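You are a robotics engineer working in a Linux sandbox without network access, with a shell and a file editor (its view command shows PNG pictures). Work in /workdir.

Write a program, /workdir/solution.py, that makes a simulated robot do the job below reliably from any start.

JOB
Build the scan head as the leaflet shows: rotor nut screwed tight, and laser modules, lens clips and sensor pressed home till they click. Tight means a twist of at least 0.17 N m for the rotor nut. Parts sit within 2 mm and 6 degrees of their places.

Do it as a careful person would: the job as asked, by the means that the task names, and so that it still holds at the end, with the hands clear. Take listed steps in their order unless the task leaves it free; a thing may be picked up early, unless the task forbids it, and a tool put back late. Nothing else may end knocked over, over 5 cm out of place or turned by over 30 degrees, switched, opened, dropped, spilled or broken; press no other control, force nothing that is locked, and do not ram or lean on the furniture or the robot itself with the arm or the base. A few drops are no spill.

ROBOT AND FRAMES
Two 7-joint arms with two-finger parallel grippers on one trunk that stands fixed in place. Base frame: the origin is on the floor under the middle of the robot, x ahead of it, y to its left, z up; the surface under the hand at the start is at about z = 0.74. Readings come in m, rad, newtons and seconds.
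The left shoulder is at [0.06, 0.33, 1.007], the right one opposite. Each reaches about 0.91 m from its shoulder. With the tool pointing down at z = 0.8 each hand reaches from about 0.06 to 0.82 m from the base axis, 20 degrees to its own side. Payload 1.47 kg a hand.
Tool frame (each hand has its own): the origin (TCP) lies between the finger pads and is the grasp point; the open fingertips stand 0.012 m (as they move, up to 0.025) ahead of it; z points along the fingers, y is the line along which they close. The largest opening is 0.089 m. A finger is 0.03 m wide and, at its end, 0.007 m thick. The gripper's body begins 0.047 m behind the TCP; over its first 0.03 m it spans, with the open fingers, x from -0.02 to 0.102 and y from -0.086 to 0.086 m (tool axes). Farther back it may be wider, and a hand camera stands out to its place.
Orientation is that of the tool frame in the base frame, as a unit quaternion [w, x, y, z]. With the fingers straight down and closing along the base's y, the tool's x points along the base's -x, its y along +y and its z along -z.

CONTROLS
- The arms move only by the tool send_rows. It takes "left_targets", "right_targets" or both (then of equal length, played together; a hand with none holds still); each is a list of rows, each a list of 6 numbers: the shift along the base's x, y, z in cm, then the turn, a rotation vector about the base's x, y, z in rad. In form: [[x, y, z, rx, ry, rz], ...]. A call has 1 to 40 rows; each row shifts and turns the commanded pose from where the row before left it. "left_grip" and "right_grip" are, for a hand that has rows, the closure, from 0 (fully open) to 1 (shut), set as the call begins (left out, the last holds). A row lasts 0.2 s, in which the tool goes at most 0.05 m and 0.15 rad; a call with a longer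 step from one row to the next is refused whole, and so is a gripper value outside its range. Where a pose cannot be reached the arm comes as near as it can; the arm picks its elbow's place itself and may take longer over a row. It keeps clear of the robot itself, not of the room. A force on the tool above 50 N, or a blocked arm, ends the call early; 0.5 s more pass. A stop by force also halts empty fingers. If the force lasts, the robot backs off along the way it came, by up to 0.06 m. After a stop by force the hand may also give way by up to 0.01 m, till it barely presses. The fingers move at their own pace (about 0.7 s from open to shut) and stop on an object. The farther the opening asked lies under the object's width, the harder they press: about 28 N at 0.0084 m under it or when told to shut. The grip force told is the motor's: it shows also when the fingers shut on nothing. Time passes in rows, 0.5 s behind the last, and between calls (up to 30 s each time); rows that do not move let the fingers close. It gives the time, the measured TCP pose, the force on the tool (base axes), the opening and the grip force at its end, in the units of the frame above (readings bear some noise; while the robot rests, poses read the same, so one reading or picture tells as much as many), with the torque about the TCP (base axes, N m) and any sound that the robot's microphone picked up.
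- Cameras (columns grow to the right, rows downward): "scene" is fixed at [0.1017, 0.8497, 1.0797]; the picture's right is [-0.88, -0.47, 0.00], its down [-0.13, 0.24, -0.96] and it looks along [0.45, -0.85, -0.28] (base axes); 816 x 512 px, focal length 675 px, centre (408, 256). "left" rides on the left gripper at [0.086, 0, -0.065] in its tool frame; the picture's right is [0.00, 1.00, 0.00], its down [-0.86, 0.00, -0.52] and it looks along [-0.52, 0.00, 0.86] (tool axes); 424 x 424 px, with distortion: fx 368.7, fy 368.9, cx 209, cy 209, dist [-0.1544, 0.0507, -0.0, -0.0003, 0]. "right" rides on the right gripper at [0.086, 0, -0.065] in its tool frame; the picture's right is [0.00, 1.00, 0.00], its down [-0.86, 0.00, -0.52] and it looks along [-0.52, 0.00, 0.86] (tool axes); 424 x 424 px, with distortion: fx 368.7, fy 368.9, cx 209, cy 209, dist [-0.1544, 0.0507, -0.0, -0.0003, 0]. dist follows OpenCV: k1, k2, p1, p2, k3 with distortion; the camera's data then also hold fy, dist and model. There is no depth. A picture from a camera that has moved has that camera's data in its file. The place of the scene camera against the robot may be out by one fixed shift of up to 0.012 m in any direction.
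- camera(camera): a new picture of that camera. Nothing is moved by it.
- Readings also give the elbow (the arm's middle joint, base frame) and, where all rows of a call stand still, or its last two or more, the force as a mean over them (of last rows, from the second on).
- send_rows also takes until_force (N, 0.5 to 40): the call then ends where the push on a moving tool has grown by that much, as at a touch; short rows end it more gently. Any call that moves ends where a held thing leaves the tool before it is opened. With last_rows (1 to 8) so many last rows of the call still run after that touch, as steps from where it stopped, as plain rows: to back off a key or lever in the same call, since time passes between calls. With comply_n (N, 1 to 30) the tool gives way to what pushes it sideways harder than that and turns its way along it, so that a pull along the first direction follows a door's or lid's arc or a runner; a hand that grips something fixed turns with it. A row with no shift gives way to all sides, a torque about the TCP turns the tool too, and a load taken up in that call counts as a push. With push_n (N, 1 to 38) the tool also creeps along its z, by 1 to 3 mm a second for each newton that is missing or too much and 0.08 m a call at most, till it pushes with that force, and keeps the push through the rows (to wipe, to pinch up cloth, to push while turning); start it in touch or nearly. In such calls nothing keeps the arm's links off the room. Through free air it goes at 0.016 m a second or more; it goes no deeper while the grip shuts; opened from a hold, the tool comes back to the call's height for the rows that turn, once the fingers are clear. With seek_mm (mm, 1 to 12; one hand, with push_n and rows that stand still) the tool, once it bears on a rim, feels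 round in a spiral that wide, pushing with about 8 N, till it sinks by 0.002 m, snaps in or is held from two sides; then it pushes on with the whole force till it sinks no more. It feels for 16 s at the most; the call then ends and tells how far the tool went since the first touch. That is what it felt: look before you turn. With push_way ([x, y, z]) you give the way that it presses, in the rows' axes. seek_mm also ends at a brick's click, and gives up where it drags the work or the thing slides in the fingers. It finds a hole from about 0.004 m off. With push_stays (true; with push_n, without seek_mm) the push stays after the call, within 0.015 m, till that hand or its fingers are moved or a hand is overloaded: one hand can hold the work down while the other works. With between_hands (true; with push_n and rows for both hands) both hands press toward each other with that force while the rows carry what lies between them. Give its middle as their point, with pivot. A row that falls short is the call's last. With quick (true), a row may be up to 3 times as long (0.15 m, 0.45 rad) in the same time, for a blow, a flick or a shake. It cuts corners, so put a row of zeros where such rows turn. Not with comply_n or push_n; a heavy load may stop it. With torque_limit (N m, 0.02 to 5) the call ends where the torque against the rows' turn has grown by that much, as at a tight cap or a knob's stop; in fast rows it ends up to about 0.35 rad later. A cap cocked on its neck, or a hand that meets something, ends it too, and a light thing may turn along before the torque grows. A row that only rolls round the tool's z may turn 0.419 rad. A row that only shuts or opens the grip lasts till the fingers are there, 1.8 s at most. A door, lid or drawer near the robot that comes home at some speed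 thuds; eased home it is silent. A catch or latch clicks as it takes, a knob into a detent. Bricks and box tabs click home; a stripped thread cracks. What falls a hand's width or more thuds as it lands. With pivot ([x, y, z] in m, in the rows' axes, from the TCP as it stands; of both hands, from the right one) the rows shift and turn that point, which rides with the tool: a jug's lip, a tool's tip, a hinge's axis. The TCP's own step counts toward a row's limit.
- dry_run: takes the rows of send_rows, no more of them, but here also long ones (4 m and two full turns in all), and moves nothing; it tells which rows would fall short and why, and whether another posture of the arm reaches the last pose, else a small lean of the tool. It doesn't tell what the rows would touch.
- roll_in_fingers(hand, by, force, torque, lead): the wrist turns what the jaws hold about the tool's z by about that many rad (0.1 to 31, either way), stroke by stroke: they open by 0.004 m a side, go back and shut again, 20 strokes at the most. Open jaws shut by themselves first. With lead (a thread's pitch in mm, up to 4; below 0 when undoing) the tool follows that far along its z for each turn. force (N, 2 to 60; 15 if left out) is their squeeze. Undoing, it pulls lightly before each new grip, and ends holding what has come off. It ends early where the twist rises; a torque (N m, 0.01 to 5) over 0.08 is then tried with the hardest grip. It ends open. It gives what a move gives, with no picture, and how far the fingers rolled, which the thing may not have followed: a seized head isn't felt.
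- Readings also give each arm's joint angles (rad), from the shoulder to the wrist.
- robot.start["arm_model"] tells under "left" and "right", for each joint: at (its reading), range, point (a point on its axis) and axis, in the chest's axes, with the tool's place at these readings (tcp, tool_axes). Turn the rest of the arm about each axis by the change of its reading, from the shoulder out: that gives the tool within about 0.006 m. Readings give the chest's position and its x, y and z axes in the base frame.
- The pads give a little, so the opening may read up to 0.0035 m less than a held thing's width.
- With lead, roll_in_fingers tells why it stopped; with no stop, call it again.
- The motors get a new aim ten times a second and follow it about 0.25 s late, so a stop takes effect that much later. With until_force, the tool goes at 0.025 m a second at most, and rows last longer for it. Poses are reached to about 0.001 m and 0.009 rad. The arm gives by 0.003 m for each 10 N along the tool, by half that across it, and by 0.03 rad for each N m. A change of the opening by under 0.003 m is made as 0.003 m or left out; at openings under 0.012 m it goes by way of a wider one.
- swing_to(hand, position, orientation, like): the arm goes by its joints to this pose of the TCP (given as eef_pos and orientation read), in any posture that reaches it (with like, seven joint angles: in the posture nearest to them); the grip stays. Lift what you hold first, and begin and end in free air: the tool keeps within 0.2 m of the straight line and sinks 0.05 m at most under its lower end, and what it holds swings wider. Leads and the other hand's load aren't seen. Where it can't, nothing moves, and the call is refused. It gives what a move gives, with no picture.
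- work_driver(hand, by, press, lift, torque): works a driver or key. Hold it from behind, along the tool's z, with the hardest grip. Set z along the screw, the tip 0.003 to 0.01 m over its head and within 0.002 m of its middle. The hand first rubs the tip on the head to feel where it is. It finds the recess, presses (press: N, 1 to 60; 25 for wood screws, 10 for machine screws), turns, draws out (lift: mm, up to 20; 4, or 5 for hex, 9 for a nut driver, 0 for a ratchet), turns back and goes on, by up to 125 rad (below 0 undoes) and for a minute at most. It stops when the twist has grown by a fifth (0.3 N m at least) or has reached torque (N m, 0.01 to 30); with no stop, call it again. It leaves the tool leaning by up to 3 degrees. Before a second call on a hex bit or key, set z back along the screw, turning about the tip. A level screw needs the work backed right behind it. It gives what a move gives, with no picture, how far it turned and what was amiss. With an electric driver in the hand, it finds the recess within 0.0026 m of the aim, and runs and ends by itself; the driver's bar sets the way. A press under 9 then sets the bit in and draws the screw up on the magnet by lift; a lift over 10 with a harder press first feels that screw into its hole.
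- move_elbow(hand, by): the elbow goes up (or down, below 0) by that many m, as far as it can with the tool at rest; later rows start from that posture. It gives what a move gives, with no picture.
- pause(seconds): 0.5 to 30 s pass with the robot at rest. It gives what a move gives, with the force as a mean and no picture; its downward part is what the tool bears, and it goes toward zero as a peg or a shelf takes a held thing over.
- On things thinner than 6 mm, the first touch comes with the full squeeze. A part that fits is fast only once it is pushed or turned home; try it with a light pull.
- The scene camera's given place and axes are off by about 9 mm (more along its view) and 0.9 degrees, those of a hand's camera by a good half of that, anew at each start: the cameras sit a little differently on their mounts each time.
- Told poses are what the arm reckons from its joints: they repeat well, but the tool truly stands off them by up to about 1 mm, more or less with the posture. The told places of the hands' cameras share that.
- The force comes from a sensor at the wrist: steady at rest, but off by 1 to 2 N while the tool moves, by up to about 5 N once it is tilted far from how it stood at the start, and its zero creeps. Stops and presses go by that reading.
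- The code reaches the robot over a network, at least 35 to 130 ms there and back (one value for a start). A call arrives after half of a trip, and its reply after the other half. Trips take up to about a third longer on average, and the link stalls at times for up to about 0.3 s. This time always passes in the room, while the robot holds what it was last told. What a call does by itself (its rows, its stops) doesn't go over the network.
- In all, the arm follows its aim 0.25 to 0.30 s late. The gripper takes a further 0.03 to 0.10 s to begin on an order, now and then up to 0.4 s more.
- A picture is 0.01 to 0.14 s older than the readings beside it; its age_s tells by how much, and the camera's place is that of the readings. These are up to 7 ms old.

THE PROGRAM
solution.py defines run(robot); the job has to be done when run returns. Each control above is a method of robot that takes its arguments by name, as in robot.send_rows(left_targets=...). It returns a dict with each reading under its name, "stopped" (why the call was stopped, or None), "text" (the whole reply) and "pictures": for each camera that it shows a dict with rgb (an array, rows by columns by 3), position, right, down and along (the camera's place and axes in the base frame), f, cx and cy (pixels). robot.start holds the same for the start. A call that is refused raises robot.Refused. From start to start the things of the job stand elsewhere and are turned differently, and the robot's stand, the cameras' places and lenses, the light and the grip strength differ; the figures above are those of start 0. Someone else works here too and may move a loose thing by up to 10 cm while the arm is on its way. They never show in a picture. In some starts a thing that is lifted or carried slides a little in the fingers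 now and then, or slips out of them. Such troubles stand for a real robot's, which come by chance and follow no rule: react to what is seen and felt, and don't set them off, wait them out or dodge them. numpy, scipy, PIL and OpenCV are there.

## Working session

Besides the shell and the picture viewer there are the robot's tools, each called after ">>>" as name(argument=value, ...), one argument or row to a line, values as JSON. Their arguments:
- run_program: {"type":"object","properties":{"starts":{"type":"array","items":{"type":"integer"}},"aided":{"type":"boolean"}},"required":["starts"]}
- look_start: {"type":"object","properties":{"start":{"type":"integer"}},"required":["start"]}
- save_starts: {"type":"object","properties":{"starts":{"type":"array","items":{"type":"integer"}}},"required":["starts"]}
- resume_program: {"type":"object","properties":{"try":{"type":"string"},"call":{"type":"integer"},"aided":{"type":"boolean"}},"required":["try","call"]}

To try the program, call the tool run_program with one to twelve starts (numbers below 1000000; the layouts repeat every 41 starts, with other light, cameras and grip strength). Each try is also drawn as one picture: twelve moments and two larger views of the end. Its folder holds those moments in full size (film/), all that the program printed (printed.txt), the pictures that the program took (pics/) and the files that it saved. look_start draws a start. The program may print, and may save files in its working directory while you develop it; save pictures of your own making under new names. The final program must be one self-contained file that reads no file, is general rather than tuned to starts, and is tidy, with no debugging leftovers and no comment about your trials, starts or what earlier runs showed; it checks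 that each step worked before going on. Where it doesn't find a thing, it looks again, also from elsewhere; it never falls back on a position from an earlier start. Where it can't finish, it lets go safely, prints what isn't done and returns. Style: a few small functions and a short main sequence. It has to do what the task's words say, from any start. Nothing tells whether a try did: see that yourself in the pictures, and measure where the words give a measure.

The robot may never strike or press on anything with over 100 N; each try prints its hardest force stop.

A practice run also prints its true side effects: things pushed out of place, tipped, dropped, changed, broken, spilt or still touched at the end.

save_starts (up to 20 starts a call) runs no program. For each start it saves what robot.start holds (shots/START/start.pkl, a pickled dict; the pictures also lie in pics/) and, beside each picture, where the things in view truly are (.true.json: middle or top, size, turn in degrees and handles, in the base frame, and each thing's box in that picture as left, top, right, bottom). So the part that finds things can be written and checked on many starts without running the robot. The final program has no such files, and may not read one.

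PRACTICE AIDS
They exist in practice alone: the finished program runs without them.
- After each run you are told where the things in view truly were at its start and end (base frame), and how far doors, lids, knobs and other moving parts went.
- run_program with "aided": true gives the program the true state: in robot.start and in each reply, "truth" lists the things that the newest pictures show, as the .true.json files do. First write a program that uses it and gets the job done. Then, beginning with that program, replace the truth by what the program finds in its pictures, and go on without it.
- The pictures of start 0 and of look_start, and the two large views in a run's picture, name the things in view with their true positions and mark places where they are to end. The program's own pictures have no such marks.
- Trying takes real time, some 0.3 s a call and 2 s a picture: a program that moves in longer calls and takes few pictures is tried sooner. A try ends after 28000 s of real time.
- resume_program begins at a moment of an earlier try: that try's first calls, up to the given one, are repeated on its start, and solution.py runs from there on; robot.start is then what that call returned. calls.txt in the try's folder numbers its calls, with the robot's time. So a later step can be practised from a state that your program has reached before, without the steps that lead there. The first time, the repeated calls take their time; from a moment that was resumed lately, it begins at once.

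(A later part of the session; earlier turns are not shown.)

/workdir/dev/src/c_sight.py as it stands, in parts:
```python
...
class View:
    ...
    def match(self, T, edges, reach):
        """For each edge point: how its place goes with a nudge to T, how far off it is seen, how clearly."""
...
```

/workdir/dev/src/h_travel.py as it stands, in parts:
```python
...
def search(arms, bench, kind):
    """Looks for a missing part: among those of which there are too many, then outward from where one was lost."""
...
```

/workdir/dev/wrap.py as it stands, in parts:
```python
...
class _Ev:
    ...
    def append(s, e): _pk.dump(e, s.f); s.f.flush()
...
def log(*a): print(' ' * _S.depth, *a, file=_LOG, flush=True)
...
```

>>> run_program(
  starts=[15,16,17,18,19,20],
  aided=true,
)

```text
start 15: the program ran to its end; ended at 1792 s after 695 calls; force stops 0; side effects: none; picture: runs/023_start15/film.png
truly, at the start (base frame, m): collimator lens middle [0.576, 0.125, 0.756], turned 0.0 degrees; beam mirror middle [0.755, -0.017, 0.757], turned 52.0 degrees; collimator lens middle [0.452, -0.05, 0.756], turned 173.0 degrees; beam mirror middle [0.447, 0.048, 0.757], turned -24.0 degrees; collimator lens middle [0.743, 0.12, 0.756], turned -88.0 degrees; beam mirror middle [0.783, -0.086, 0.757], turned 148.0 degrees; collimator lens middle [0.824, 0.254, 0.756], turned -141.0 degrees; beam mirror middle [0.736, -0.079, 0.757], turned -89.0 degrees; polygon mirror middle [0.747, -0.349, 0.746], turned -128.0 degrees; clamp ring middle [0.57, -0.402, 0.744], turned 157.0 degrees; long scan lens middle [0.555, -0.311, 0.753], turned 27.0 degrees; laser module middle [0.442, 0.25, 0.75], turned -112.0 degrees; laser module middle [0.698, 0.173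, 0.75], turned -5.0 degrees; laser module middle [0.444, 0.129, 0.75], turned 59.0 degrees; laser module middle [0.59, 0.254, 0.75], turned -175.0 degrees; rotor nut middle [0.46, -0.338, 0.748], turned 103.0 degrees
truly, at the end (base frame, m): collimator lens middle [0.59, 0.065, 0.77], turned -90.0 degrees; beam mirror middle [0.645, 0.015, 0.771], turned -45.0 degrees; collimator lens middle [0.59, -0.035, 0.77], turned -90.0 degrees; beam mirror middle [0.645, 0.065, 0.771], turned -45.0 degrees; collimator lens middle [0.59, 0.015, 0.77], turned -90.0 degrees; beam mirror middle [0.645, -0.035, 0.771], turned -45.0 degrees; collimator lens middle [0.59, -0.085, 0.77], turned 90.0 degrees; beam mirror middle [0.645, -0.085, 0.771], turned -45.0 degrees; polygon mirror middle [0.747, -0.349, 0.746], turned -128.0 degrees; clamp ring middle [0.57, -0.402, 0.744], turned 157.0 degrees; long scan lens middle [0.555, -0.311, 0.753], turned 27.0 degrees; laser module middle [0.442, 0.25, 0.75], turned -112.0 degrees; laser module middle [0.719, 0.113, 0.755], turned 93.0 degrees; laser module middle [0.532, 0.065, 0.769], turned -90.0 degrees; laser module middle [0.532, 0.015, 0.769], turned -90.0 degrees; rotor nut middle [0.46, -0.338, 0.748], turned 103.0 degrees
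Stopped: a laser module could not be put in. Not put in: laser module, laser module, polygon mirror, clamp ring, rotor nut, long scan lens, lens clip, lens clip, sensor
seated [4, 4, 2, 0, 0, 0, 0, 0, 0] real 2953

start 16: the program ran to its end; ended at 1887 s after 684 calls; force stops 0; side effects: none; picture: runs/023_start16/film.png
truly, at the start (base frame, m): collimator lens middle [0.356, 0.023, 0.756], turned 3.0 degrees; beam mirror middle [0.612, 0.209, 0.757], turned -179.0 degrees; collimator lens middle [0.351, -0.085, 0.756], turned -71.0 degrees; beam mirror middle [0.616, 0.15, 0.757], turned 108.0 degrees; collimator lens middle [0.666, -0.117, 0.756], turned 133.0 degrees; beam mirror middle [0.474, 0.223, 0.757], turned -131.0 degrees; collimator lens middle [0.345, 0.154, 0.756], turned 110.0 degrees; beam mirror middle [0.567, 0.129, 0.757], turned 59.0 degrees; polygon mirror middle [0.729, -0.276, 0.746], turned 94.0 degrees; clamp ring middle [0.701, -0.372, 0.744], turned -108.0 degrees; long scan lens middle [0.443, -0.321, 0.753], turned -166.0 degrees; laser module middle [0.355, 0.09, 0.75], turned 177.0 degrees; laser module middle [0.634, 0.268, 0.75], turned -30.0 degrees; laser module middle [0.493, 0.165, 0.75], turned 93.0 degrees; laser module middle [0.563, 0.232, 0.75], turned -104.0 degrees; rotor nut middle [0.337, -0.398, 0.748], turned -93.0 degrees
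truly, at the end (base frame, m): collimator lens middle [0.356, 0.023, 0.756], turned 3.0 degrees; beam mirror middle [0.654, 0.014, 0.746], turned 150.0 degrees; collimator lens middle [0.351, -0.085, 0.756], turned -71.0 degrees; beam mirror middle [0.65, -0.066, 0.746], turned -61.0 degrees; collimator lens middle [0.666, -0.117, 0.756], turned 133.0 degrees; beam mirror middle [0.545, 0.015, 0.771], turned -45.0 degrees; collimator lens middle [0.345, 0.154, 0.756], turned 110.0 degrees; beam mirror middle [0.545, 0.065, 0.771], turned -45.0 degrees; polygon mirror middle [0.729, -0.276, 0.746], turned 94.0 degrees; clamp ring middle [0.701, -0.372, 0.744], turned -108.0 degrees; long scan lens middle [0.443, -0.321, 0.753], turned -166.0 degrees; laser module middle [0.355, 0.09, 0.75], turned 177.0 degrees; laser module middle [0.634, 0.268, 0.75], turned -30.0 degrees; laser module middle [0.493, 0.165, 0.75], turned 93.0 degrees; laser module middle [0.563, 0.232, 0.75], turned -104.0 degrees; rotor nut middle [0.337, -0.398, 0.748], turned -93.0 degrees
Stopped: a beam mirror could not be put in. Not put in: beam mirror, beam mirror, collimator lens, collimator lens, collimator lens, collimator lens, laser module, laser module, laser module, laser module, polygon mirror, clamp ring, rotor nut, long scan lens, lens clip, lens clip, sensor
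seated [2, 0, 0, 0, 0, 0, 0, 0, 0] real 2969

start 17: the program ran to its end; ended at 2443 s after 867 calls; force stops 0; side effects: none; picture: runs/023_start17/film.png
truly, at the start (base frame, m): collimator lens middle [0.473, 0.338, 0.756], turned -88.0 degrees; beam mirror middle [0.491, 0.285, 0.757], turned -94.0 degrees; collimator lens middle [0.821, 0.171, 0.756], turned 93.0 degrees; beam mirror middle [0.659, 0.3, 0.757], turned 156.0 degrees; collimator lens middle [0.768, -0.054, 0.756], turned 175.0 degrees; beam mirror middle [0.697, 0.345, 0.757], turned -32.0 degrees; collimator lens middle [0.664, 0.243, 0.756], turned -84.0 degrees; beam mirror middle [0.788, 0.077, 0.757], turned 92.0 degrees; polygon mirror middle [0.721, -0.411, 0.746], turned 93.0 degrees; clamp ring middle [0.446, -0.179, 0.744], turned -134.0 degrees; long scan lens middle [0.473, -0.356, 0.753], turned -42.0 degrees; laser module middle [0.553, 0.247, 0.75], turned 117.0 degrees; laser module middle [0.663, 0.187, 0.75], turned 120.0 degrees; laser module middle [0.721, 0.251, 0.75], turned -97.0 degrees; laser module middle [0.488, 0.212, 0.75], turned -47.0 degrees; rotor nut middle [0.448, -0.244, 0.748], turned 92.0 degrees
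truly, at the end (base frame, m): beam mirror middle [0.645, 0.015, 0.771], turned -45.0 degrees; collimator lens middle [0.59, 0.115, 0.77], turned 90.0 degrees; polygon mirror middle [0.721, -0.411, 0.746], turned 93.0 degrees; clamp ring middle [0.446, -0.179, 0.744], turned -134.0 degrees; long scan lens middle [0.473, -0.356, 0.753], turned -42.0 degrees; laser module middle [0.532, 0.115, 0.769], turned -90.0 degrees; laser module middle [0.721, 0.251, 0.75], turned -97.0 degrees; rotor nut middle [0.448, -0.244, 0.748], turned 92.0 degrees; lens clip middle [0.585, -0.273, 0.747], turned -37.0 degrees; lens clip middle [0.441, -0.101, 0.747], turned -35.0 degrees; filter bowl middle [0.58, -0.597, 0.827], turned -90.0 degrees; retaining nut middle [0.58, -0.597, 0.833], turned -90.0 degrees; clogged element middle [0.58, -0.597, 0.798], turned 90.0 degrees; new element middle [0.53, -0.747, 0.766], turned 90.0 degrees
Stopped: a laser module could not be put in. Not put in: laser module, polygon mirror, clamp ring, rotor nut, long scan lens, lens clip, lens clip, sensor
seated [4, 4, 3, 0, 0, 0, 0, 0, 0] real 3784

start 18: the program ran to its end; ended at 1115 s after 403 calls; force stops 0; side effects: none; picture: runs/023_start18/film.png
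truly, at the start (base frame, m): collimator lens middle [0.34, -0.008, 0.756], turned 91.0 degrees; beam mirror middle [0.385, 0.305, 0.757], turned 4.0 degrees; collimator lens middle [0.648, 0.248, 0.756], turned 15.0 degrees; beam mirror middle [0.366, 0.115, 0.757], turned 69.0 degrees; collimator lens middle [0.336, 0.316, 0.756], turned 61.0 degrees; beam mirror middle [0.555, 0.342, 0.757], turned 70.0 degrees; collimator lens middle [0.499, 0.23, 0.756], turned 176.0 degrees; beam mirror middle [0.358, 0.066, 0.757], turned -137.0 degrees; polygon mirror middle [0.469, -0.275, 0.746], turned -147.0 degrees; clamp ring middle [0.348, -0.258, 0.744], turned -38.0 degrees; long scan lens middle [0.565, -0.227, 0.753], turned -139.0 degrees; laser module middle [0.371, 0.232, 0.75], turned 164.0 degrees; laser module middle [0.476, 0.302, 0.75], turned 43.0 degrees; laser module middle [0.576, 0.274, 0.75], turned -102.0 degrees; laser module middle [0.645, 0.305, 0.75], turned 140.0 degrees; rotor nut middle [0.561, -0.303, 0.748], turned -98.0 degrees
truly, at the end (base frame, m): collimator lens middle [0.34, -0.008, 0.756], turned 91.0 degrees; beam mirror middle [0.545, 0.165, 0.771], turned -45.0 degrees; collimator lens middle [0.648, 0.248, 0.756], turned 15.0 degrees; beam mirror middle [0.331, 0.125, 0.746], turned -59.0 degrees; collimator lens middle [0.336, 0.316, 0.756], turned 61.0 degrees; beam mirror middle [0.545, 0.115, 0.771], turned -45.0 degrees; collimator lens middle [0.499, 0.23, 0.756], turned 176.0 degrees; beam mirror middle [0.545, 0.065, 0.771], turned -45.0 degrees; polygon mirror middle [0.469, -0.275, 0.746], turned -147.0 degrees; clamp ring middle [0.348, -0.258, 0.744], turned -38.0 degrees; long scan lens middle [0.565, -0.227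, 0.753], turned -139.0 degrees; laser module middle [0.371, 0.232, 0.75], turned 164.0 degrees; laser module middle [0.476, 0.302, 0.75], turned 43.0 degrees; laser module middle [0.576, 0.274, 0.75], turned -102.0 degrees; laser module middle [0.645, 0.305, 0.75], turned 140.0 degrees; rotor nut middle [0.561, -0.303, 0.748], turned -98.0 degrees
Stopped: a beam mirror could not be put in. Not put in: beam mirror, collimator lens, collimator lens, collimator lens, collimator lens, laser module, laser module, laser module, laser module, polygon mirror, clamp ring, rotor nut, long scan lens, lens clip, lens clip, sensor
seated [3, 0, 0, 0, 0, 0, 0, 0, 0] real 2029

start 19: the program ran to its end; ended at 2272 s after 836 calls; force stops 0; side effects: none; picture: runs/023_start19/film.png
truly, at the start (base frame, m): collimator lens middle [0.361, 0.082, 0.756], turned 21.0 degrees; beam mirror middle [0.383, 0.317, 0.757], turned 15.0 degrees; collimator lens middle [0.724, -0.013, 0.756], turned -109.0 degrees; beam mirror middle [0.457, 0.232, 0.757], turned 86.0 degrees; collimator lens middle [0.406, 0.238, 0.756], turned -170.0 degrees; beam mirror middle [0.539, 0.282, 0.757], turned 113.0 degrees; collimator lens middle [0.504, 0.225, 0.756], turned -87.0 degrees; beam mirror middle [0.475, 0.306, 0.757], turned -66.0 degrees; polygon mirror middle [0.521, -0.301, 0.746], turned -64.0 degrees; clamp ring middle [0.672, -0.219, 0.744], turned -46.0 degrees; long scan lens middle [0.62, -0.334, 0.753], turned 53.0 degrees; laser module middle [0.32, 0.193, 0.75], turned -94.0 degrees; laser module middle [0.699, 0.156, 0.75], turned -147.0 degrees; laser module middle [0.692, 0.254, 0.75], turned 125.0 degrees; laser module middle [0.595, 0.27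, 0.75], turned -23.0 degrees; rotor nut middle [0.702, -0.169, 0.748], turned 142.0 degrees
truly, at the end (base frame, m): collimator lens middle [0.49, 0.065, 0.77], turned -90.0 degrees; beam mirror middle [0.545, 0.016, 0.771], turned -45.0 degrees; collimator lens middle [0.49, 0.115, 0.77], turned 90.0 degrees; beam mirror middle [0.648, 0.137, 0.757], turned 60.0 degrees; collimator lens middle [0.49, -0.035, 0.77], turned 90.0 degrees; beam mirror middle [0.545, -0.035, 0.771], turned -45.0 degrees; collimator lens middle [0.49, 0.015, 0.77], turned 90.0 degrees; beam mirror middle [0.545, 0.065, 0.771], turned -45.0 degrees; polygon mirror middle [0.521, -0.301, 0.746], turned -64.0 degrees; clamp ring middle [0.672, -0.219, 0.744], turned -46.0 degrees; long scan lens middle [0.62, -0.334, 0.753], turned 53.0 degrees; laser module middle [0.541, 0.173, 0.755], turned -179.0 degrees; laser module middle [0.692, 0.254, 0.75], turned 125.0 degrees; laser module middle [0.477, 0.183, 0.75], turned 151.0 degrees; rotor nut middle [0.702, -0.169, 0.748], turned 142.0 degrees; lens clip middle [0.323, -0.285, 0.747], turned 56.0 degrees
Stopped: a beam mirror could not be put in. Not put in: beam mirror, laser module, laser module, laser module, laser module, polygon mirror, clamp ring, rotor nut, long scan lens, lens clip, lens clip, sensor
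seated [3, 4, 0, 0, 0, 0, 0, 0, 0] real 3451

start 20: the program ran to its end; ended at 2305 s after 764 calls; force stops 0; side effects: none; picture: runs/023_start20/film.png
truly, at the start (base frame, m): collimator lens middle [0.762, 0.351, 0.756], turned 119.0 degrees; beam mirror middle [0.788, 0.19, 0.757], turned -82.0 degrees; collimator lens middle [0.741, 0.312, 0.756], turned -13.0 degrees; beam mirror middle [0.645, 0.203, 0.757], turned -44.0 degrees; collimator lens middle [0.517, 0.235, 0.756], turned -37.0 degrees; beam mirror middle [0.744, 0.084, 0.757], turned -47.0 degrees; collimator lens middle [0.739, 0.184, 0.756], turned 125.0 degrees; beam mirror middle [0.755, -0.07, 0.757], turned -66.0 degrees; polygon mirror middle [0.608, -0.256, 0.746], turned 116.0 degrees; clamp ring middle [0.496, -0.266, 0.744], turned -13.0 degrees; long scan lens middle [0.8, -0.311, 0.753], turned -88.0 degrees; laser module middle [0.447, 0.227, 0.75], turned 155.0 degrees; laser module middle [0.45, 0.138, 0.75], turned -59.0 degrees; laser module middle [0.564, 0.232, 0.75], turned 95.0 degrees; laser module middle [0.622, 0.259, 0.75], turned -173.0 degrees; rotor nut middle [0.599, -0.328, 0.748], turned 163.0 degrees
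truly, at the end (base frame, m): collimator lens middle [0.762, 0.351, 0.756], turned 119.0 degrees; beam mirror middle [0.69, 0.299, 0.746], turned 58.0 degrees; collimator lens middle [0.741, 0.312, 0.756], turned -13.0 degrees; beam mirror middle [0.63, 0.173, 0.746], turned -167.0 degrees; collimator lens middle [0.517, 0.235, 0.756], turned -37.0 degrees; beam mirror middle [0.644, 0.015, 0.771], turned -45.0 degrees; collimator lens middle [0.739, 0.184, 0.756], turned 125.0 degrees; beam mirror middle [0.645, 0.065, 0.771], turned -45.0 degrees; polygon mirror middle [0.608, -0.256, 0.746], turned 116.0 degrees; clamp ring middle [0.496, -0.266, 0.744], turned -13.0 degrees; long scan lens middle [0.8, -0.311, 0.753], turned -88.0 degrees; laser module middle [0.447, 0.227, 0.75], turned 155.0 degrees; laser module middle [0.45, 0.138, 0.75], turned -59.0 degrees; laser module middle [0.564, 0.232, 0.75], turned 95.0 degrees; laser module middle [0.622, 0.259, 0.75], turned -173.0 degrees; rotor nut middle [0.599, -0.328, 0.748], turned 163.0 degrees
Stopped: a beam mirror could not be put in. Not put in: beam mirror, beam mirror, collimator lens, collimator lens, collimator lens, collimator lens, laser module, laser module, laser module, laser module, polygon mirror, clamp ring, rotor nut, long scan lens, lens clip, lens clip, sensor
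seated [2, 0, 0, 0, 0, 0, 0, 0, 0] real 3470
```

```bash
cd /workdir/dev; cat > brief.sh <<'E'
#!/bin/bash
# brief.sh run_dir [from] [lines]
grep -E 'TROUBLE|LOSE|step|REFUSED|INJECT|HUNT|NOTRIGHT|left the tool|> review|> search|> making|> drag|Trace|Error|state kept' ../runs/$1/log.txt | sed -e 's/array//g; s/np.float64//g; s/  */ /g; s/\.[0-9][0-9]* / /g; s/state kept at call/==/' | cut -c1-${W:-170} | tail -n +${2:-1} | head -${3:-60}
E
chmod +x brief.sh; grep -E 'TROUBLE|LOSE|step|REFUSED|INJECT|HUNT|NOTRIGHT|left the tool|> review|> search|> making|Trace|Error' ../runs/023_start18/log.txt | sed -e 's/array//g; s/  */ /g' | cut -c1-170 | head -60
```

```text
 > review [] n=44 real=114 cpu=32
 > next_step ['beam mirror'] n=49 real=133 cpu=34
 step ('left', 'lean', 0, 0, 'w', 0.012, 'place', 2, 0.02, 'at [357.67 66.5 756.79] up [-0. 0. 1.] to [544.55 64.75 753.31]')
 > review [] n=63 real=150 cpu=35
 > next_step ['beam mirror'] n=65 real=154 cpu=37
 step ('left', 'lean', 0, 0, 'w', 0.012, 'place', 1, 0.02, 'at [366.42 114.91 756.74] up [-0. 0. 1.] to [544.47 114.75 753.29]')
 INJECT drop beam mirror [455.65 105.33 796.1 ]
 TROUBLE put_in a move was stopped: injected drop
 LOSE beam mirror [442.19 92.07 813.9 ]
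 HUNT beam mirror 0.09 (([439.61, 94.36, 764.94]), ([-0.39, 0.92, -0.05]), True) (([-0.39, -0.64, -0.06]), 90)
 LOSE beam mirror [439.61 94.36 764.94]
 HUNT beam mirror 0.025 (([439.6 , 94.42, 764.55]), ([-0.38, 0.92, -0.03]), True) (([-0.4 , -0.58, -0.45]), 90)
 step ('right', 'lean', 7, 7, 'w', 0.034, 'place', None, 0.5, 'at [439.6 94.42 764.55] up [-0.38 0.92 -0.03] to [369.55 96.35 750.93]')
 > review [] n=109 real=308 cpu=82
 > next_step ['beam mirror'] n=115 real=328 cpu=90
 step ('left', 'lean', 0, 0, 'w', 0.012, 'place', 0, 0.02, 'at [384.41 305.4 757.05] up [0. 0. 1.] to [544.38 164.75 753.27]')
 > review [] n=128 real=342 cpu=91
 > next_step ['beam mirror'] n=130 real=347 cpu=94
 step ('left', 'lean', 0, 0, 'w', 0.012, 'place', 1, 0.02, 'at [555.6 341.74 756.55] up [-0. 0. 1.] to [544.47 114.75 753.29]')
 > review [] n=145 real=371 cpu=95
 > next_step ['beam mirror'] n=147 real=379 cpu=99
 step None
 step ('right', 'lean', 0, 0, 'w', 0.034, 'place', None, 0.5, 'at [353.68 103.86 745.81] up [0. 1. 0.] to [348.08 90.38 746. ]')
 > review [] n=163 real=423 cpu=110
 > next_step ['beam mirror'] n=170 real=440 cpu=118
 step None
 step ('right', 'lean', 0, 0, 'w', 0.034, 'place', None, 0.5, 'at [351.9 75.81 745.82] up [-0. 1. -0.] to [360.66 66.83 746. ]')
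 > review [] n=186 real=503 cpu=134
 > next_step ['beam mirror'] n=193 real=522 cpu=142
 step None
 step ('right', 'lean', 0, 0, 'w', 0.034, 'place', None, 0.5, 'at [346.54 60.03 746.01] up [-0. 1. 0.] to [360.66 66.83 746. ]')
 TROUBLE pick a beam mirror doesn't lie as it seemed to
 > review [] n=200 real=575 cpu=159
 LOSE beam mirror [346.54 60.03 746.01]
 > review [] n=205 real=604 cpu=171
 > search ['beam mirror'] n=205 real=604 cpu=171
 LOSE collimator lens [676.17 -49.08 756. ]
 > next_step ['beam mirror'] n=237 real=702 cpu=201
 step None
 step None
 > making_room ['beam mirror'] n=237 real=705 cpu=202
 step None
 > review [] n=243 real=726 cpu=209
 > next_step ['beam mirror'] n=247 real=743 cpu=218
 step None
 step None
 > making_room ['beam mirror'] n=247 real=745 cpu=219
 step None
 > review [] n=251 real=770 cpu=228
 > next_step ['beam mirror'] n=253 real=787 cpu=236
 step None
 step None
 > making_room ['beam mirror'] n=253 real=790 cpu=237
 step None
 > review [] n=255 real=818 cpu=249
 > next_step ['beam mirror'] n=259 real=848 cpu=257
 step None
 step None
 > making_room ['beam mirror'] n=259 real=851 cpu=258
 step None
```

```bash
cd /workdir/dev; cat > brief.py <<'E'
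import sys,re
# brief.py run [from_line] [count]
L=[]
for l in open(f'/workdir/runs/{sys.argv[1]}/log.txt'):
    l=l.strip()
    if l.startswith('step'):
        m=re.search(r"'(left|right)', 'lean', (\d+), (\d+), 'w', ([\d.]+), 'place', (\w+).*at \[(.*?)\] up \[(.*?)\] to \[(.*?)\]",l)
        if not m: L.append('None'); continue
        f=lambda s,n=0:','.join(str(round(float(x),n) if n else round(float(x))) for x in s.split())
        L.append(f"{kind[:5]} {m[1][0]}{m[2]}/{m[3]} w{float(m[4])*1e3:.0f} @{f(m[6])} up{f(m[7],1)}>"+(f"P{m[5]}" if m[5]!='None' else f(m[8])))
    elif re.match(r'> (next_step|way_out)',l): kind=l.split("'")[1]; L+=['WO']*('way_out' in l)
    elif l.startswith('state kept'): L.append('='+l.split()[-1]+'\n')
    elif l.startswith('> review []'): pass
    elif re.search('TROUBLE|LOSE|REFUSED|INJECT|HUNT|NOTRIGHT|left the tool|> review|> search|> making|> drag|Trace|Error',l):
        l=re.sub(r'array|\(|\)|real=.*|TROUBLE |a move was stopped: ','',l); l=re.sub(r'(\d\d)\.\d*',r'\1',l); L.append(re.sub(' +',' ',l)[:100 if 'HUNT' in l else 60])
out=[]
for l in L:
    if out and out[-1]==l: continue
    out.append(l)
s=' | '.join(out).replace('\n | ','\n').split('\n')
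a=int(sys.argv[2]) if len(sys.argv)>2 else 0; n=int(sys.argv[3]) if len(sys.argv)>3 else 1500
for x in s[a:]:
    if re.search('[A-Z]{4}|None|stopped|missed',x): print(x[:n])
E
for s in 15 17 19; do echo == $s; python brief.py 023_start$s 0 1700; done
```

```text
== 15
beam  l0/0 w12 @568,176,757 up-0.0,0.0,1.0>P2 | INJECT drop beam mirror [629 71 816] | put_in injected drop | LOSE beam mirror [616 69 834] | HUNT beam mirror 0.09 None None | > search ['beam mirror'] n=178  | beam  l25/65 w28 @502,146,746 up-0.0,-1.0,0.0>550,179,740 | beam  l0/0 w12 @548,178,757 up-0.0,0.0,1.0>P2 | =215
colli l12/12 w24 @743,120,756 up-0.0,0.0,1.0>613,166,740 | colli l0/0 w24 @613,167,756 up0.0,0.0,1.0>P1 | NOTRIGHT collimator lens 1 | =293
laser l65/25 w30 @443,128,750 up1.0,-0.0,-0.0>464,155,760 | #346 swing_to REFUSED it found no way there; nothing moved { | laser l65/25 w20 @464,140,761 up0.0,1.0,0.0>466,128,740 | laser l0/0 w20 @468,128,755 up0.0,-0.0,1.0>P0 | =384
laser l0/0 w30 @697,173,750 up1.0,-0.0,0.0>628,164,750 | laser l25/65 w30 @613,166,750 up1.0,-0.0,0.0>545,188,760 | laser l25/65 w20 @539,201,761 up-0.0,1.0,0.0>515,162,740 | INJECT drop laser module [502 173 861] | set_down injected drop | LOSE laser module [518 196 865] | HUNT laser module 0.09 [448, 247, 744 ], [ 0. , -0.03, -1. ], False [ 6.31, -2.41, -5.6 ], 90 | laser l0/0 w30 @589,254,750 up1.0,-0.0,0.0>569,163,750 | laser l25/65 w30 @561,175,750 up1.0,0.0,0.0>458,-26,760 | laser r65/25 w20 @449,-14,761 up-0.0,1.0,-0.0>452,50,740 | laser l0/0 w20 @450,49,755 up0.0,0.0,1.0>P1 | =510
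None | WO | None | > making_room ['laser module'] n=516  | WO | None | WO | None | > making_room ['laser module'] n=520  | WO | None | LOSE sensor [407 304 748] | None | WO | None | > making_room ['laser module'] n=530  | WO | None | WO | None | > making_room ['laser module'] n=536  | WO | None | WO | None | > making_room ['laser module'] n=544  | WO | None | WO | None | > making_room ['laser module'] n=548  | WO | None | WO | None | > making_room ['laser module'] n=556  | WO | None | WO | None | > making_room ['laser module'] n=560  | WO | None | WO | None | > making_room ['laser module'] n=564  | WO | None | WO | None | > making_room ['laser module'] n=572  | WO | None | WO | None | > making_room ['laser module'] n=576  | WO | None | WO | None | > making_room ['laser module'] n=582  | WO | None | WO | None | > making_room ['laser module'] n=588  | WO | None | WO | None | > making_room ['laser module'] n=594  | WO | None | WO | None | > making_room ['laser module'] n=602  | WO | None | WO | None | > making_room ['laser module'] n=608  | WO | None | WO | None | > making_room ['laser module'] n=616  | WO | None | WO | None | > making_room ['laser module'] n=620  | WO | None | WO | None | > making_room ['laser module'] n=628  | WO | None | WO | None | > making_room ['laser module'] n=632  | WO | None | WO | None | > making_room ['laser module'] n=636  | WO | None | WO | None | > making_room ['laser module'] n=640  | WO | None | WO | None | > making_room ['laser module'] n=646  | WO | None | WO | None | > making_room ['laser module'] n=652  | WO | None | WO | None | > making_room ['laser module'] n=660  | WO | None | WO | None | > making_room ['laser module'] n=666  | WO | N
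== 17
beam  l0/0 w12 @660,300,757 up-0.0,0.0,1.0>P2 | INJECT drop beam mirror [645 14 810] | put_in injected drop | LOSE beam mirror [632 13 826] | HUNT beam mirror 0.09 [613, 53, 760], [-0.03, -1. , -0.01], True [0.49, 0.39, 0.33], 90 | LOSE beam mirror [613 53 760] | HUNT beam mirror 0.025 [613, 53, 760], [-0.02, -1. , 0. ], True [0.42, 0.26, 0.25], 90 | WO | beam  l1/0 w34 @613,53,760 up-0.0,-1.0,0.0>458,61,746 | beam  l0/0 w12 @697,345,757 up0.0,0.0,1.0>P2 | =177
laser l65/25 w30 @665,187,750 up1.0,-0.0,0.0>460,113,760 | INJECT drop laser module [462 60 797] | set_down injected drop | LOSE laser module [454 73 807] | HUNT laser module 0.09 [458, 14, 749 ], [-1. , 0.01, -0. ], False [-0.07, -0.01, -0.4 ], 90 | laser l0/0 w30 @459,15,750 up-1.0,0.0,0.0>455,123,750 | laser l25/65 w30 @451,109,750 up-1.0,0.0,0.0>465,334,760 | #360 send l 2 t=786 p=[460 105 841] F=[ 0.8 0.4 -0.2] M=[-0. | set_down stopped in row 2 left hand: the held thing left the | LOSE laser module [451 108 820] | HUNT laser module 0.09 [479, 160, 749], [ 1. , 0. , -0.05], False [ 1.11, -0.26, -0.42], 90 | laser l45/45 w30 @478,160,749 up1.0,0.0,-0.0>507,315,750 | laser l25/65 w30 @554,247,750 up1.0,-0.0,0.0>688,294,760 | #400 swin l 0 t=900 p=[660 295 881] F=[ 0.8 -1.3 -0.4] M=[0. | set_down stopped left hand: the held thing left the tool; th | LOSE laser module [678 307 872] | HUNT laser module 0.09 [722, 251, 750], [1. , 0. , 0.01], False [1.06, 0.13, 0.14], 90 | None | WO | None | > making_room ['laser module'] n=417  | WO | None | WO | None | > making_room ['laser module'] n=423  | WO | None | WO | None | > making_room ['laser module'] n=427  | WO | None | WO | None | > making_room ['laser module'] n=435  | WO | None | WO | None | > making_room ['laser module'] n=443  | WO | None | laser l65/25 w30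 @520,323,750 up1.0,0.0,0.0>618,290,760 | #461 swin l 0 t=1113 p=[552 300 830] F=[ 1.6 1.1 -0.5] M=[-0 | set_down stopped left hand: the held thing left the tool; th | LOSE laser module [540 305 809] | HUNT laser module 0.09 [454, 296, 748], [-1. , -0.01, -0.04], False [ 0.53, -0.58, -1.33], 90 | laser l65/25 w30 @455,297,750 up-1.0,0.0,0.0>618,290,760 | laser l65/25 
laser l0/0 w30 @488,213,749 up1.0,0.0,0.0>532,234,750 | laser l25/65 w30 @517,236,750 up1.0,0.0,0.0>536,224,760 | laser l0/0 w20 @527,236,761 up-0.0,1.0,0.0>530,199,760 | #597 swin l 0 t=1446 p=[526 235 829] F=[ 0.2 0.3 -0.4] M=[-0 | set_down stopped left hand: the held thing left the tool; th | LOSE laser module [526 235 811] | HUNT laser module 0.09 [463, 163, 755], [ 0. , -0.01, 1. ], False [1.29, 0.15, 0.21], 0 | laser l0/0 w20 @462,163,755 up0.0,-0.0,1.0>P1 | =623
None | WO | None | > making_room ['laser module'] n=627  | WO | None | WO | None | > making_room ['laser module'] n=633  | WO | None | WO | None | > making_room ['laser module'] n=641  | WO | None | WO | None | > making_room ['laser module'] n=649  | WO | None | laser l25/65 w20 @607,281,761 up0.0,1.0,0.0>491,195,740 | None | WO | None | > making_room ['laser module'] n=673  | WO | None | WO | None | > making_room ['laser module'] n=677  | WO | None | laser l0/0 w20 @492,197,755 up0.0,-0.0,1.0>P2 | =696
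None | WO | None | > making_room ['laser module'] n=698  | WO | None | WO | None | > making_room ['laser module'] n=706  | WO | None | WO | None | > making_room ['laser module'] n=716  | WO | None | WO | None | > making_room ['laser module'] n=720  | WO | None | WO | None | > making_room ['laser module'] n=724  | WO | None | WO | None | > making_room ['laser module'] n=728  | WO | None | WO | None | > making_room ['laser module'] n=732  | WO | None | WO | None | > making_room ['laser module'] n=736  | WO | None | WO | None | > making_room ['laser module'] n=740  | WO | None | WO | None | > making_room ['laser module'] n=744  | WO | None | WO | None | > making_room ['laser module'] n=748  | WO | None | WO | None | > making_room ['laser module'] n=752  | WO | None | WO | None | > making_room ['laser module'] n=764  | WO | None | WO | None | > making_room ['laser module'] n=774  | WO | None | WO | None | > making_room ['laser module'] n=780  | WO | None | WO | None | > making_room ['laser module'] n=788  | WO | None | WO | None | > making_room ['laser module'] n=796  | WO | None | WO | None | > making_room ['laser module'] n=802  | WO | None | WO | None | > making_room ['laser module'] n=806  | WO | None | WO | None | > making_room ['laser module'] n=810  | WO | None | WO | None | > making_room ['laser module'] n=814  | WO | None | WO | None | > making_room ['laser module'] n=818  | WO | None | WO | None | > making_room ['laser module'] n=822  | WO | None | WO | None | > making_room ['laser module'] n=830  | WO | None | WO | None | > making_room ['laser module'] n=836  | WO | None | WO | None | > making_room ['laser module'] n=842  | WO | None | WO | None | > making_room ['l
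== 19
beam  l0/0 w12 @538,283,757 up0.0,0.0,1.0>P1 | INJECT drop beam mirror [546 64 810] | put_in injected drop | LOSE beam mirror [557 65 827] | HUNT beam mirror 0.09 [510, 91, 763], [ 0.04, -0.98, -0.2 ], True [ 1.34, -0.81, -0.65], 104 | LOSE beam mirror [510 91 763] | HUNT beam mirror 0.025 [510, 91, 762], [ 0.02, -0.98, -0.19], True [ 1.31, -0.62, -1.14], 104 | WO | beam  r4/15 w28 @510,91,763 up0.0,-1.0,-0.2>458,178,746 | beam  l0/0 w12 @474,306,757 up-0.0,0.0,1.0>P1 | =139
beam  l0/0 w12 @383,317,757 up0.0,0.0,1.0>P2 | INJECT drop beam mirror [497 189 832] | put_in injected drop | LOSE beam mirror [478 198 849] | HUNT beam mirror 0.09 [494, 190, 756], [-0.01, 0. , 1. ], False [ 1.57, -1.05, -0.64], 0 | beam  l0/0 w12 @492,193,757 up-0.0,0.0,1.0>P2 | pick the fingers missed a beam mirror | beam  l25/65 w28 @448,192,746 up0.0,-1.0,0.0>487,-225,740 | beam  r0/0 w12 @493,192,757 up0.0,0.0,1.0>P2 | pick the fingers missed a beam mirror | beam  r0/0 w12 @492,193,757 up-0.0,0.0,1.0>P2 | pick the fingers missed a beam mirror | beam  r0/0 w12 @488,-227,757 up0.0,0.0,1.0>P3 | =232
beam  l0/0 w12 @492,193,757 up-0.0,0.0,1.0>P2 | pick the fingers missed a beam mirror | beam  r0/0 w12 @493,192,757 up0.0,0.0,1.0>P2 | pick the fingers missed a beam mirror | beam  r0/0 w12 @492,193,757 up0.0,0.0,1.0>P2 | =280
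laser l25/65 w30 @699,157,750 up1.0,0.0,0.0>481,-247,760 | pick a laser module doesn't lie as it seemed to | LOSE laser module [698 157 750] | > search ['laser module'] n=376  | LOSE collimator lens [289 263 755] | HUNT laser module 0.1 [747, 218, 750], [1. , 0. , 0.03], False [ 2.59, -1.89, 0.05], 90 | laser l25/65 w30 @320,194,750 up1.0,0.0,0.0>559,316,760 | #405 send l 1 {'until_force': 8} t=963 p=[534 306 821] F=[ 0 | set_down stopped in row 1 left hand: the held thing left the | LOSE laser module [546 324 811] | HUNT laser module 0.09 [584, 353, 753], [-0.08, -0.01, -1. ], False [ 0.78, 0.71, -1.83], 180 | None | WO | laser l30/30 w30 @745,221,750 up1.0,-0.0,0.0>691,177,750 | INJECT drop laser module [689 177 839] | set_down injected drop | LOSE laser module [689 196 839] | HUNT laser module 0.09 [692, 251 , 751], [1. , 0.04, 0.06], False [ 0.67, -2.4 , 1.58], 90 | laser l25/65 w30 @595,271,750 up1.0,0.0,0.0>610,244,760 | laser l25/65 w20 @603,256,761 up-0.0,1.0,0.0>484,218,740 | laser l0/0 w20 @485,219,755 up-0.0,-0.0,1.0>P0 | #489 swin l 0 t=1224 p=[484 219 830] F=[ 0.6 -0.6 0.2] M=[0. | put_in stopped left hand: the held thing left the tool; the  | LOSE laser module [484 219 805] | HUNT laser module 0.09 [542, 172, 754], [-0. , -0.06, 1. ], False [ 1.92, -0.18, -0.27], 0 | None | WO | None | > making_room ['laser module'] n=503  | WO | None | WO | None | > making_room ['laser module'] n=515  | WO | None | WO | None | > making_room ['laser module'] n=521  | WO | None | WO | None | > making_room ['laser module'] n=525  | WO | None | laser l0/0 w20 @584,354,755 up0.0,0.0,-1.0>509,238,770 | laser l25/65 w20 @511,237,754 up-0.0,0.0,-1.0>441,248,760 | None | WO | None |
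```

```bash
cd /workdir; ls dev dev/src; wc -l dev/src/*
```

```text
dev:
bench0.pkl
bench1.pkl
bench10.pkl
bench11.pkl
bench2.pkl
bench3.pkl
bench4.pkl
bench5.pkl
bench6.pkl
bench7.pkl
bench8.pkl
bench9.pkl
brief.py
brief.sh
build.sh
cal.pkl
droppose.pkl
drops.pkl
ed.py
env.sh
exp1.py
explib.py
fitfing.py
fitparts.py
fitplate.py
geo.py
layouts.pkl
layouts.py
lib.py
mont.py
plate.pkl
refine.py
show.py
src
src_022
t1.py
t10.py
t11.py
t12.py
t13.py
t14.py
t15.py
t16.py
t17.py
t18.py
t19.py
t2.py
t20.py
t21.py
t22.py
t23.py
t24.py
t25.py
t3.py
t4.py
t5.py
t6.py
t7.py
t8.py
t9.py
v0.py
wrap.py
x1.py
x2.py
x3.py

dev/src:
a_base.py
b_shapes.py
c_sight.py
d_arm.py
e_find.py
f_world.py
g_plan.py
h_travel.py
i_acts.py
z_main.py
   85 dev/src/a_base.py
  219 dev/src/b_shapes.py
  183 dev/src/c_sight.py
  104 dev/src/d_arm.py
  154 dev/src/e_find.py
   96 dev/src/f_world.py
  170 dev/src/g_plan.py
  222 dev/src/h_travel.py
  134 dev/src/i_acts.py
   76 dev/src/z_main.py
 1443 total
```

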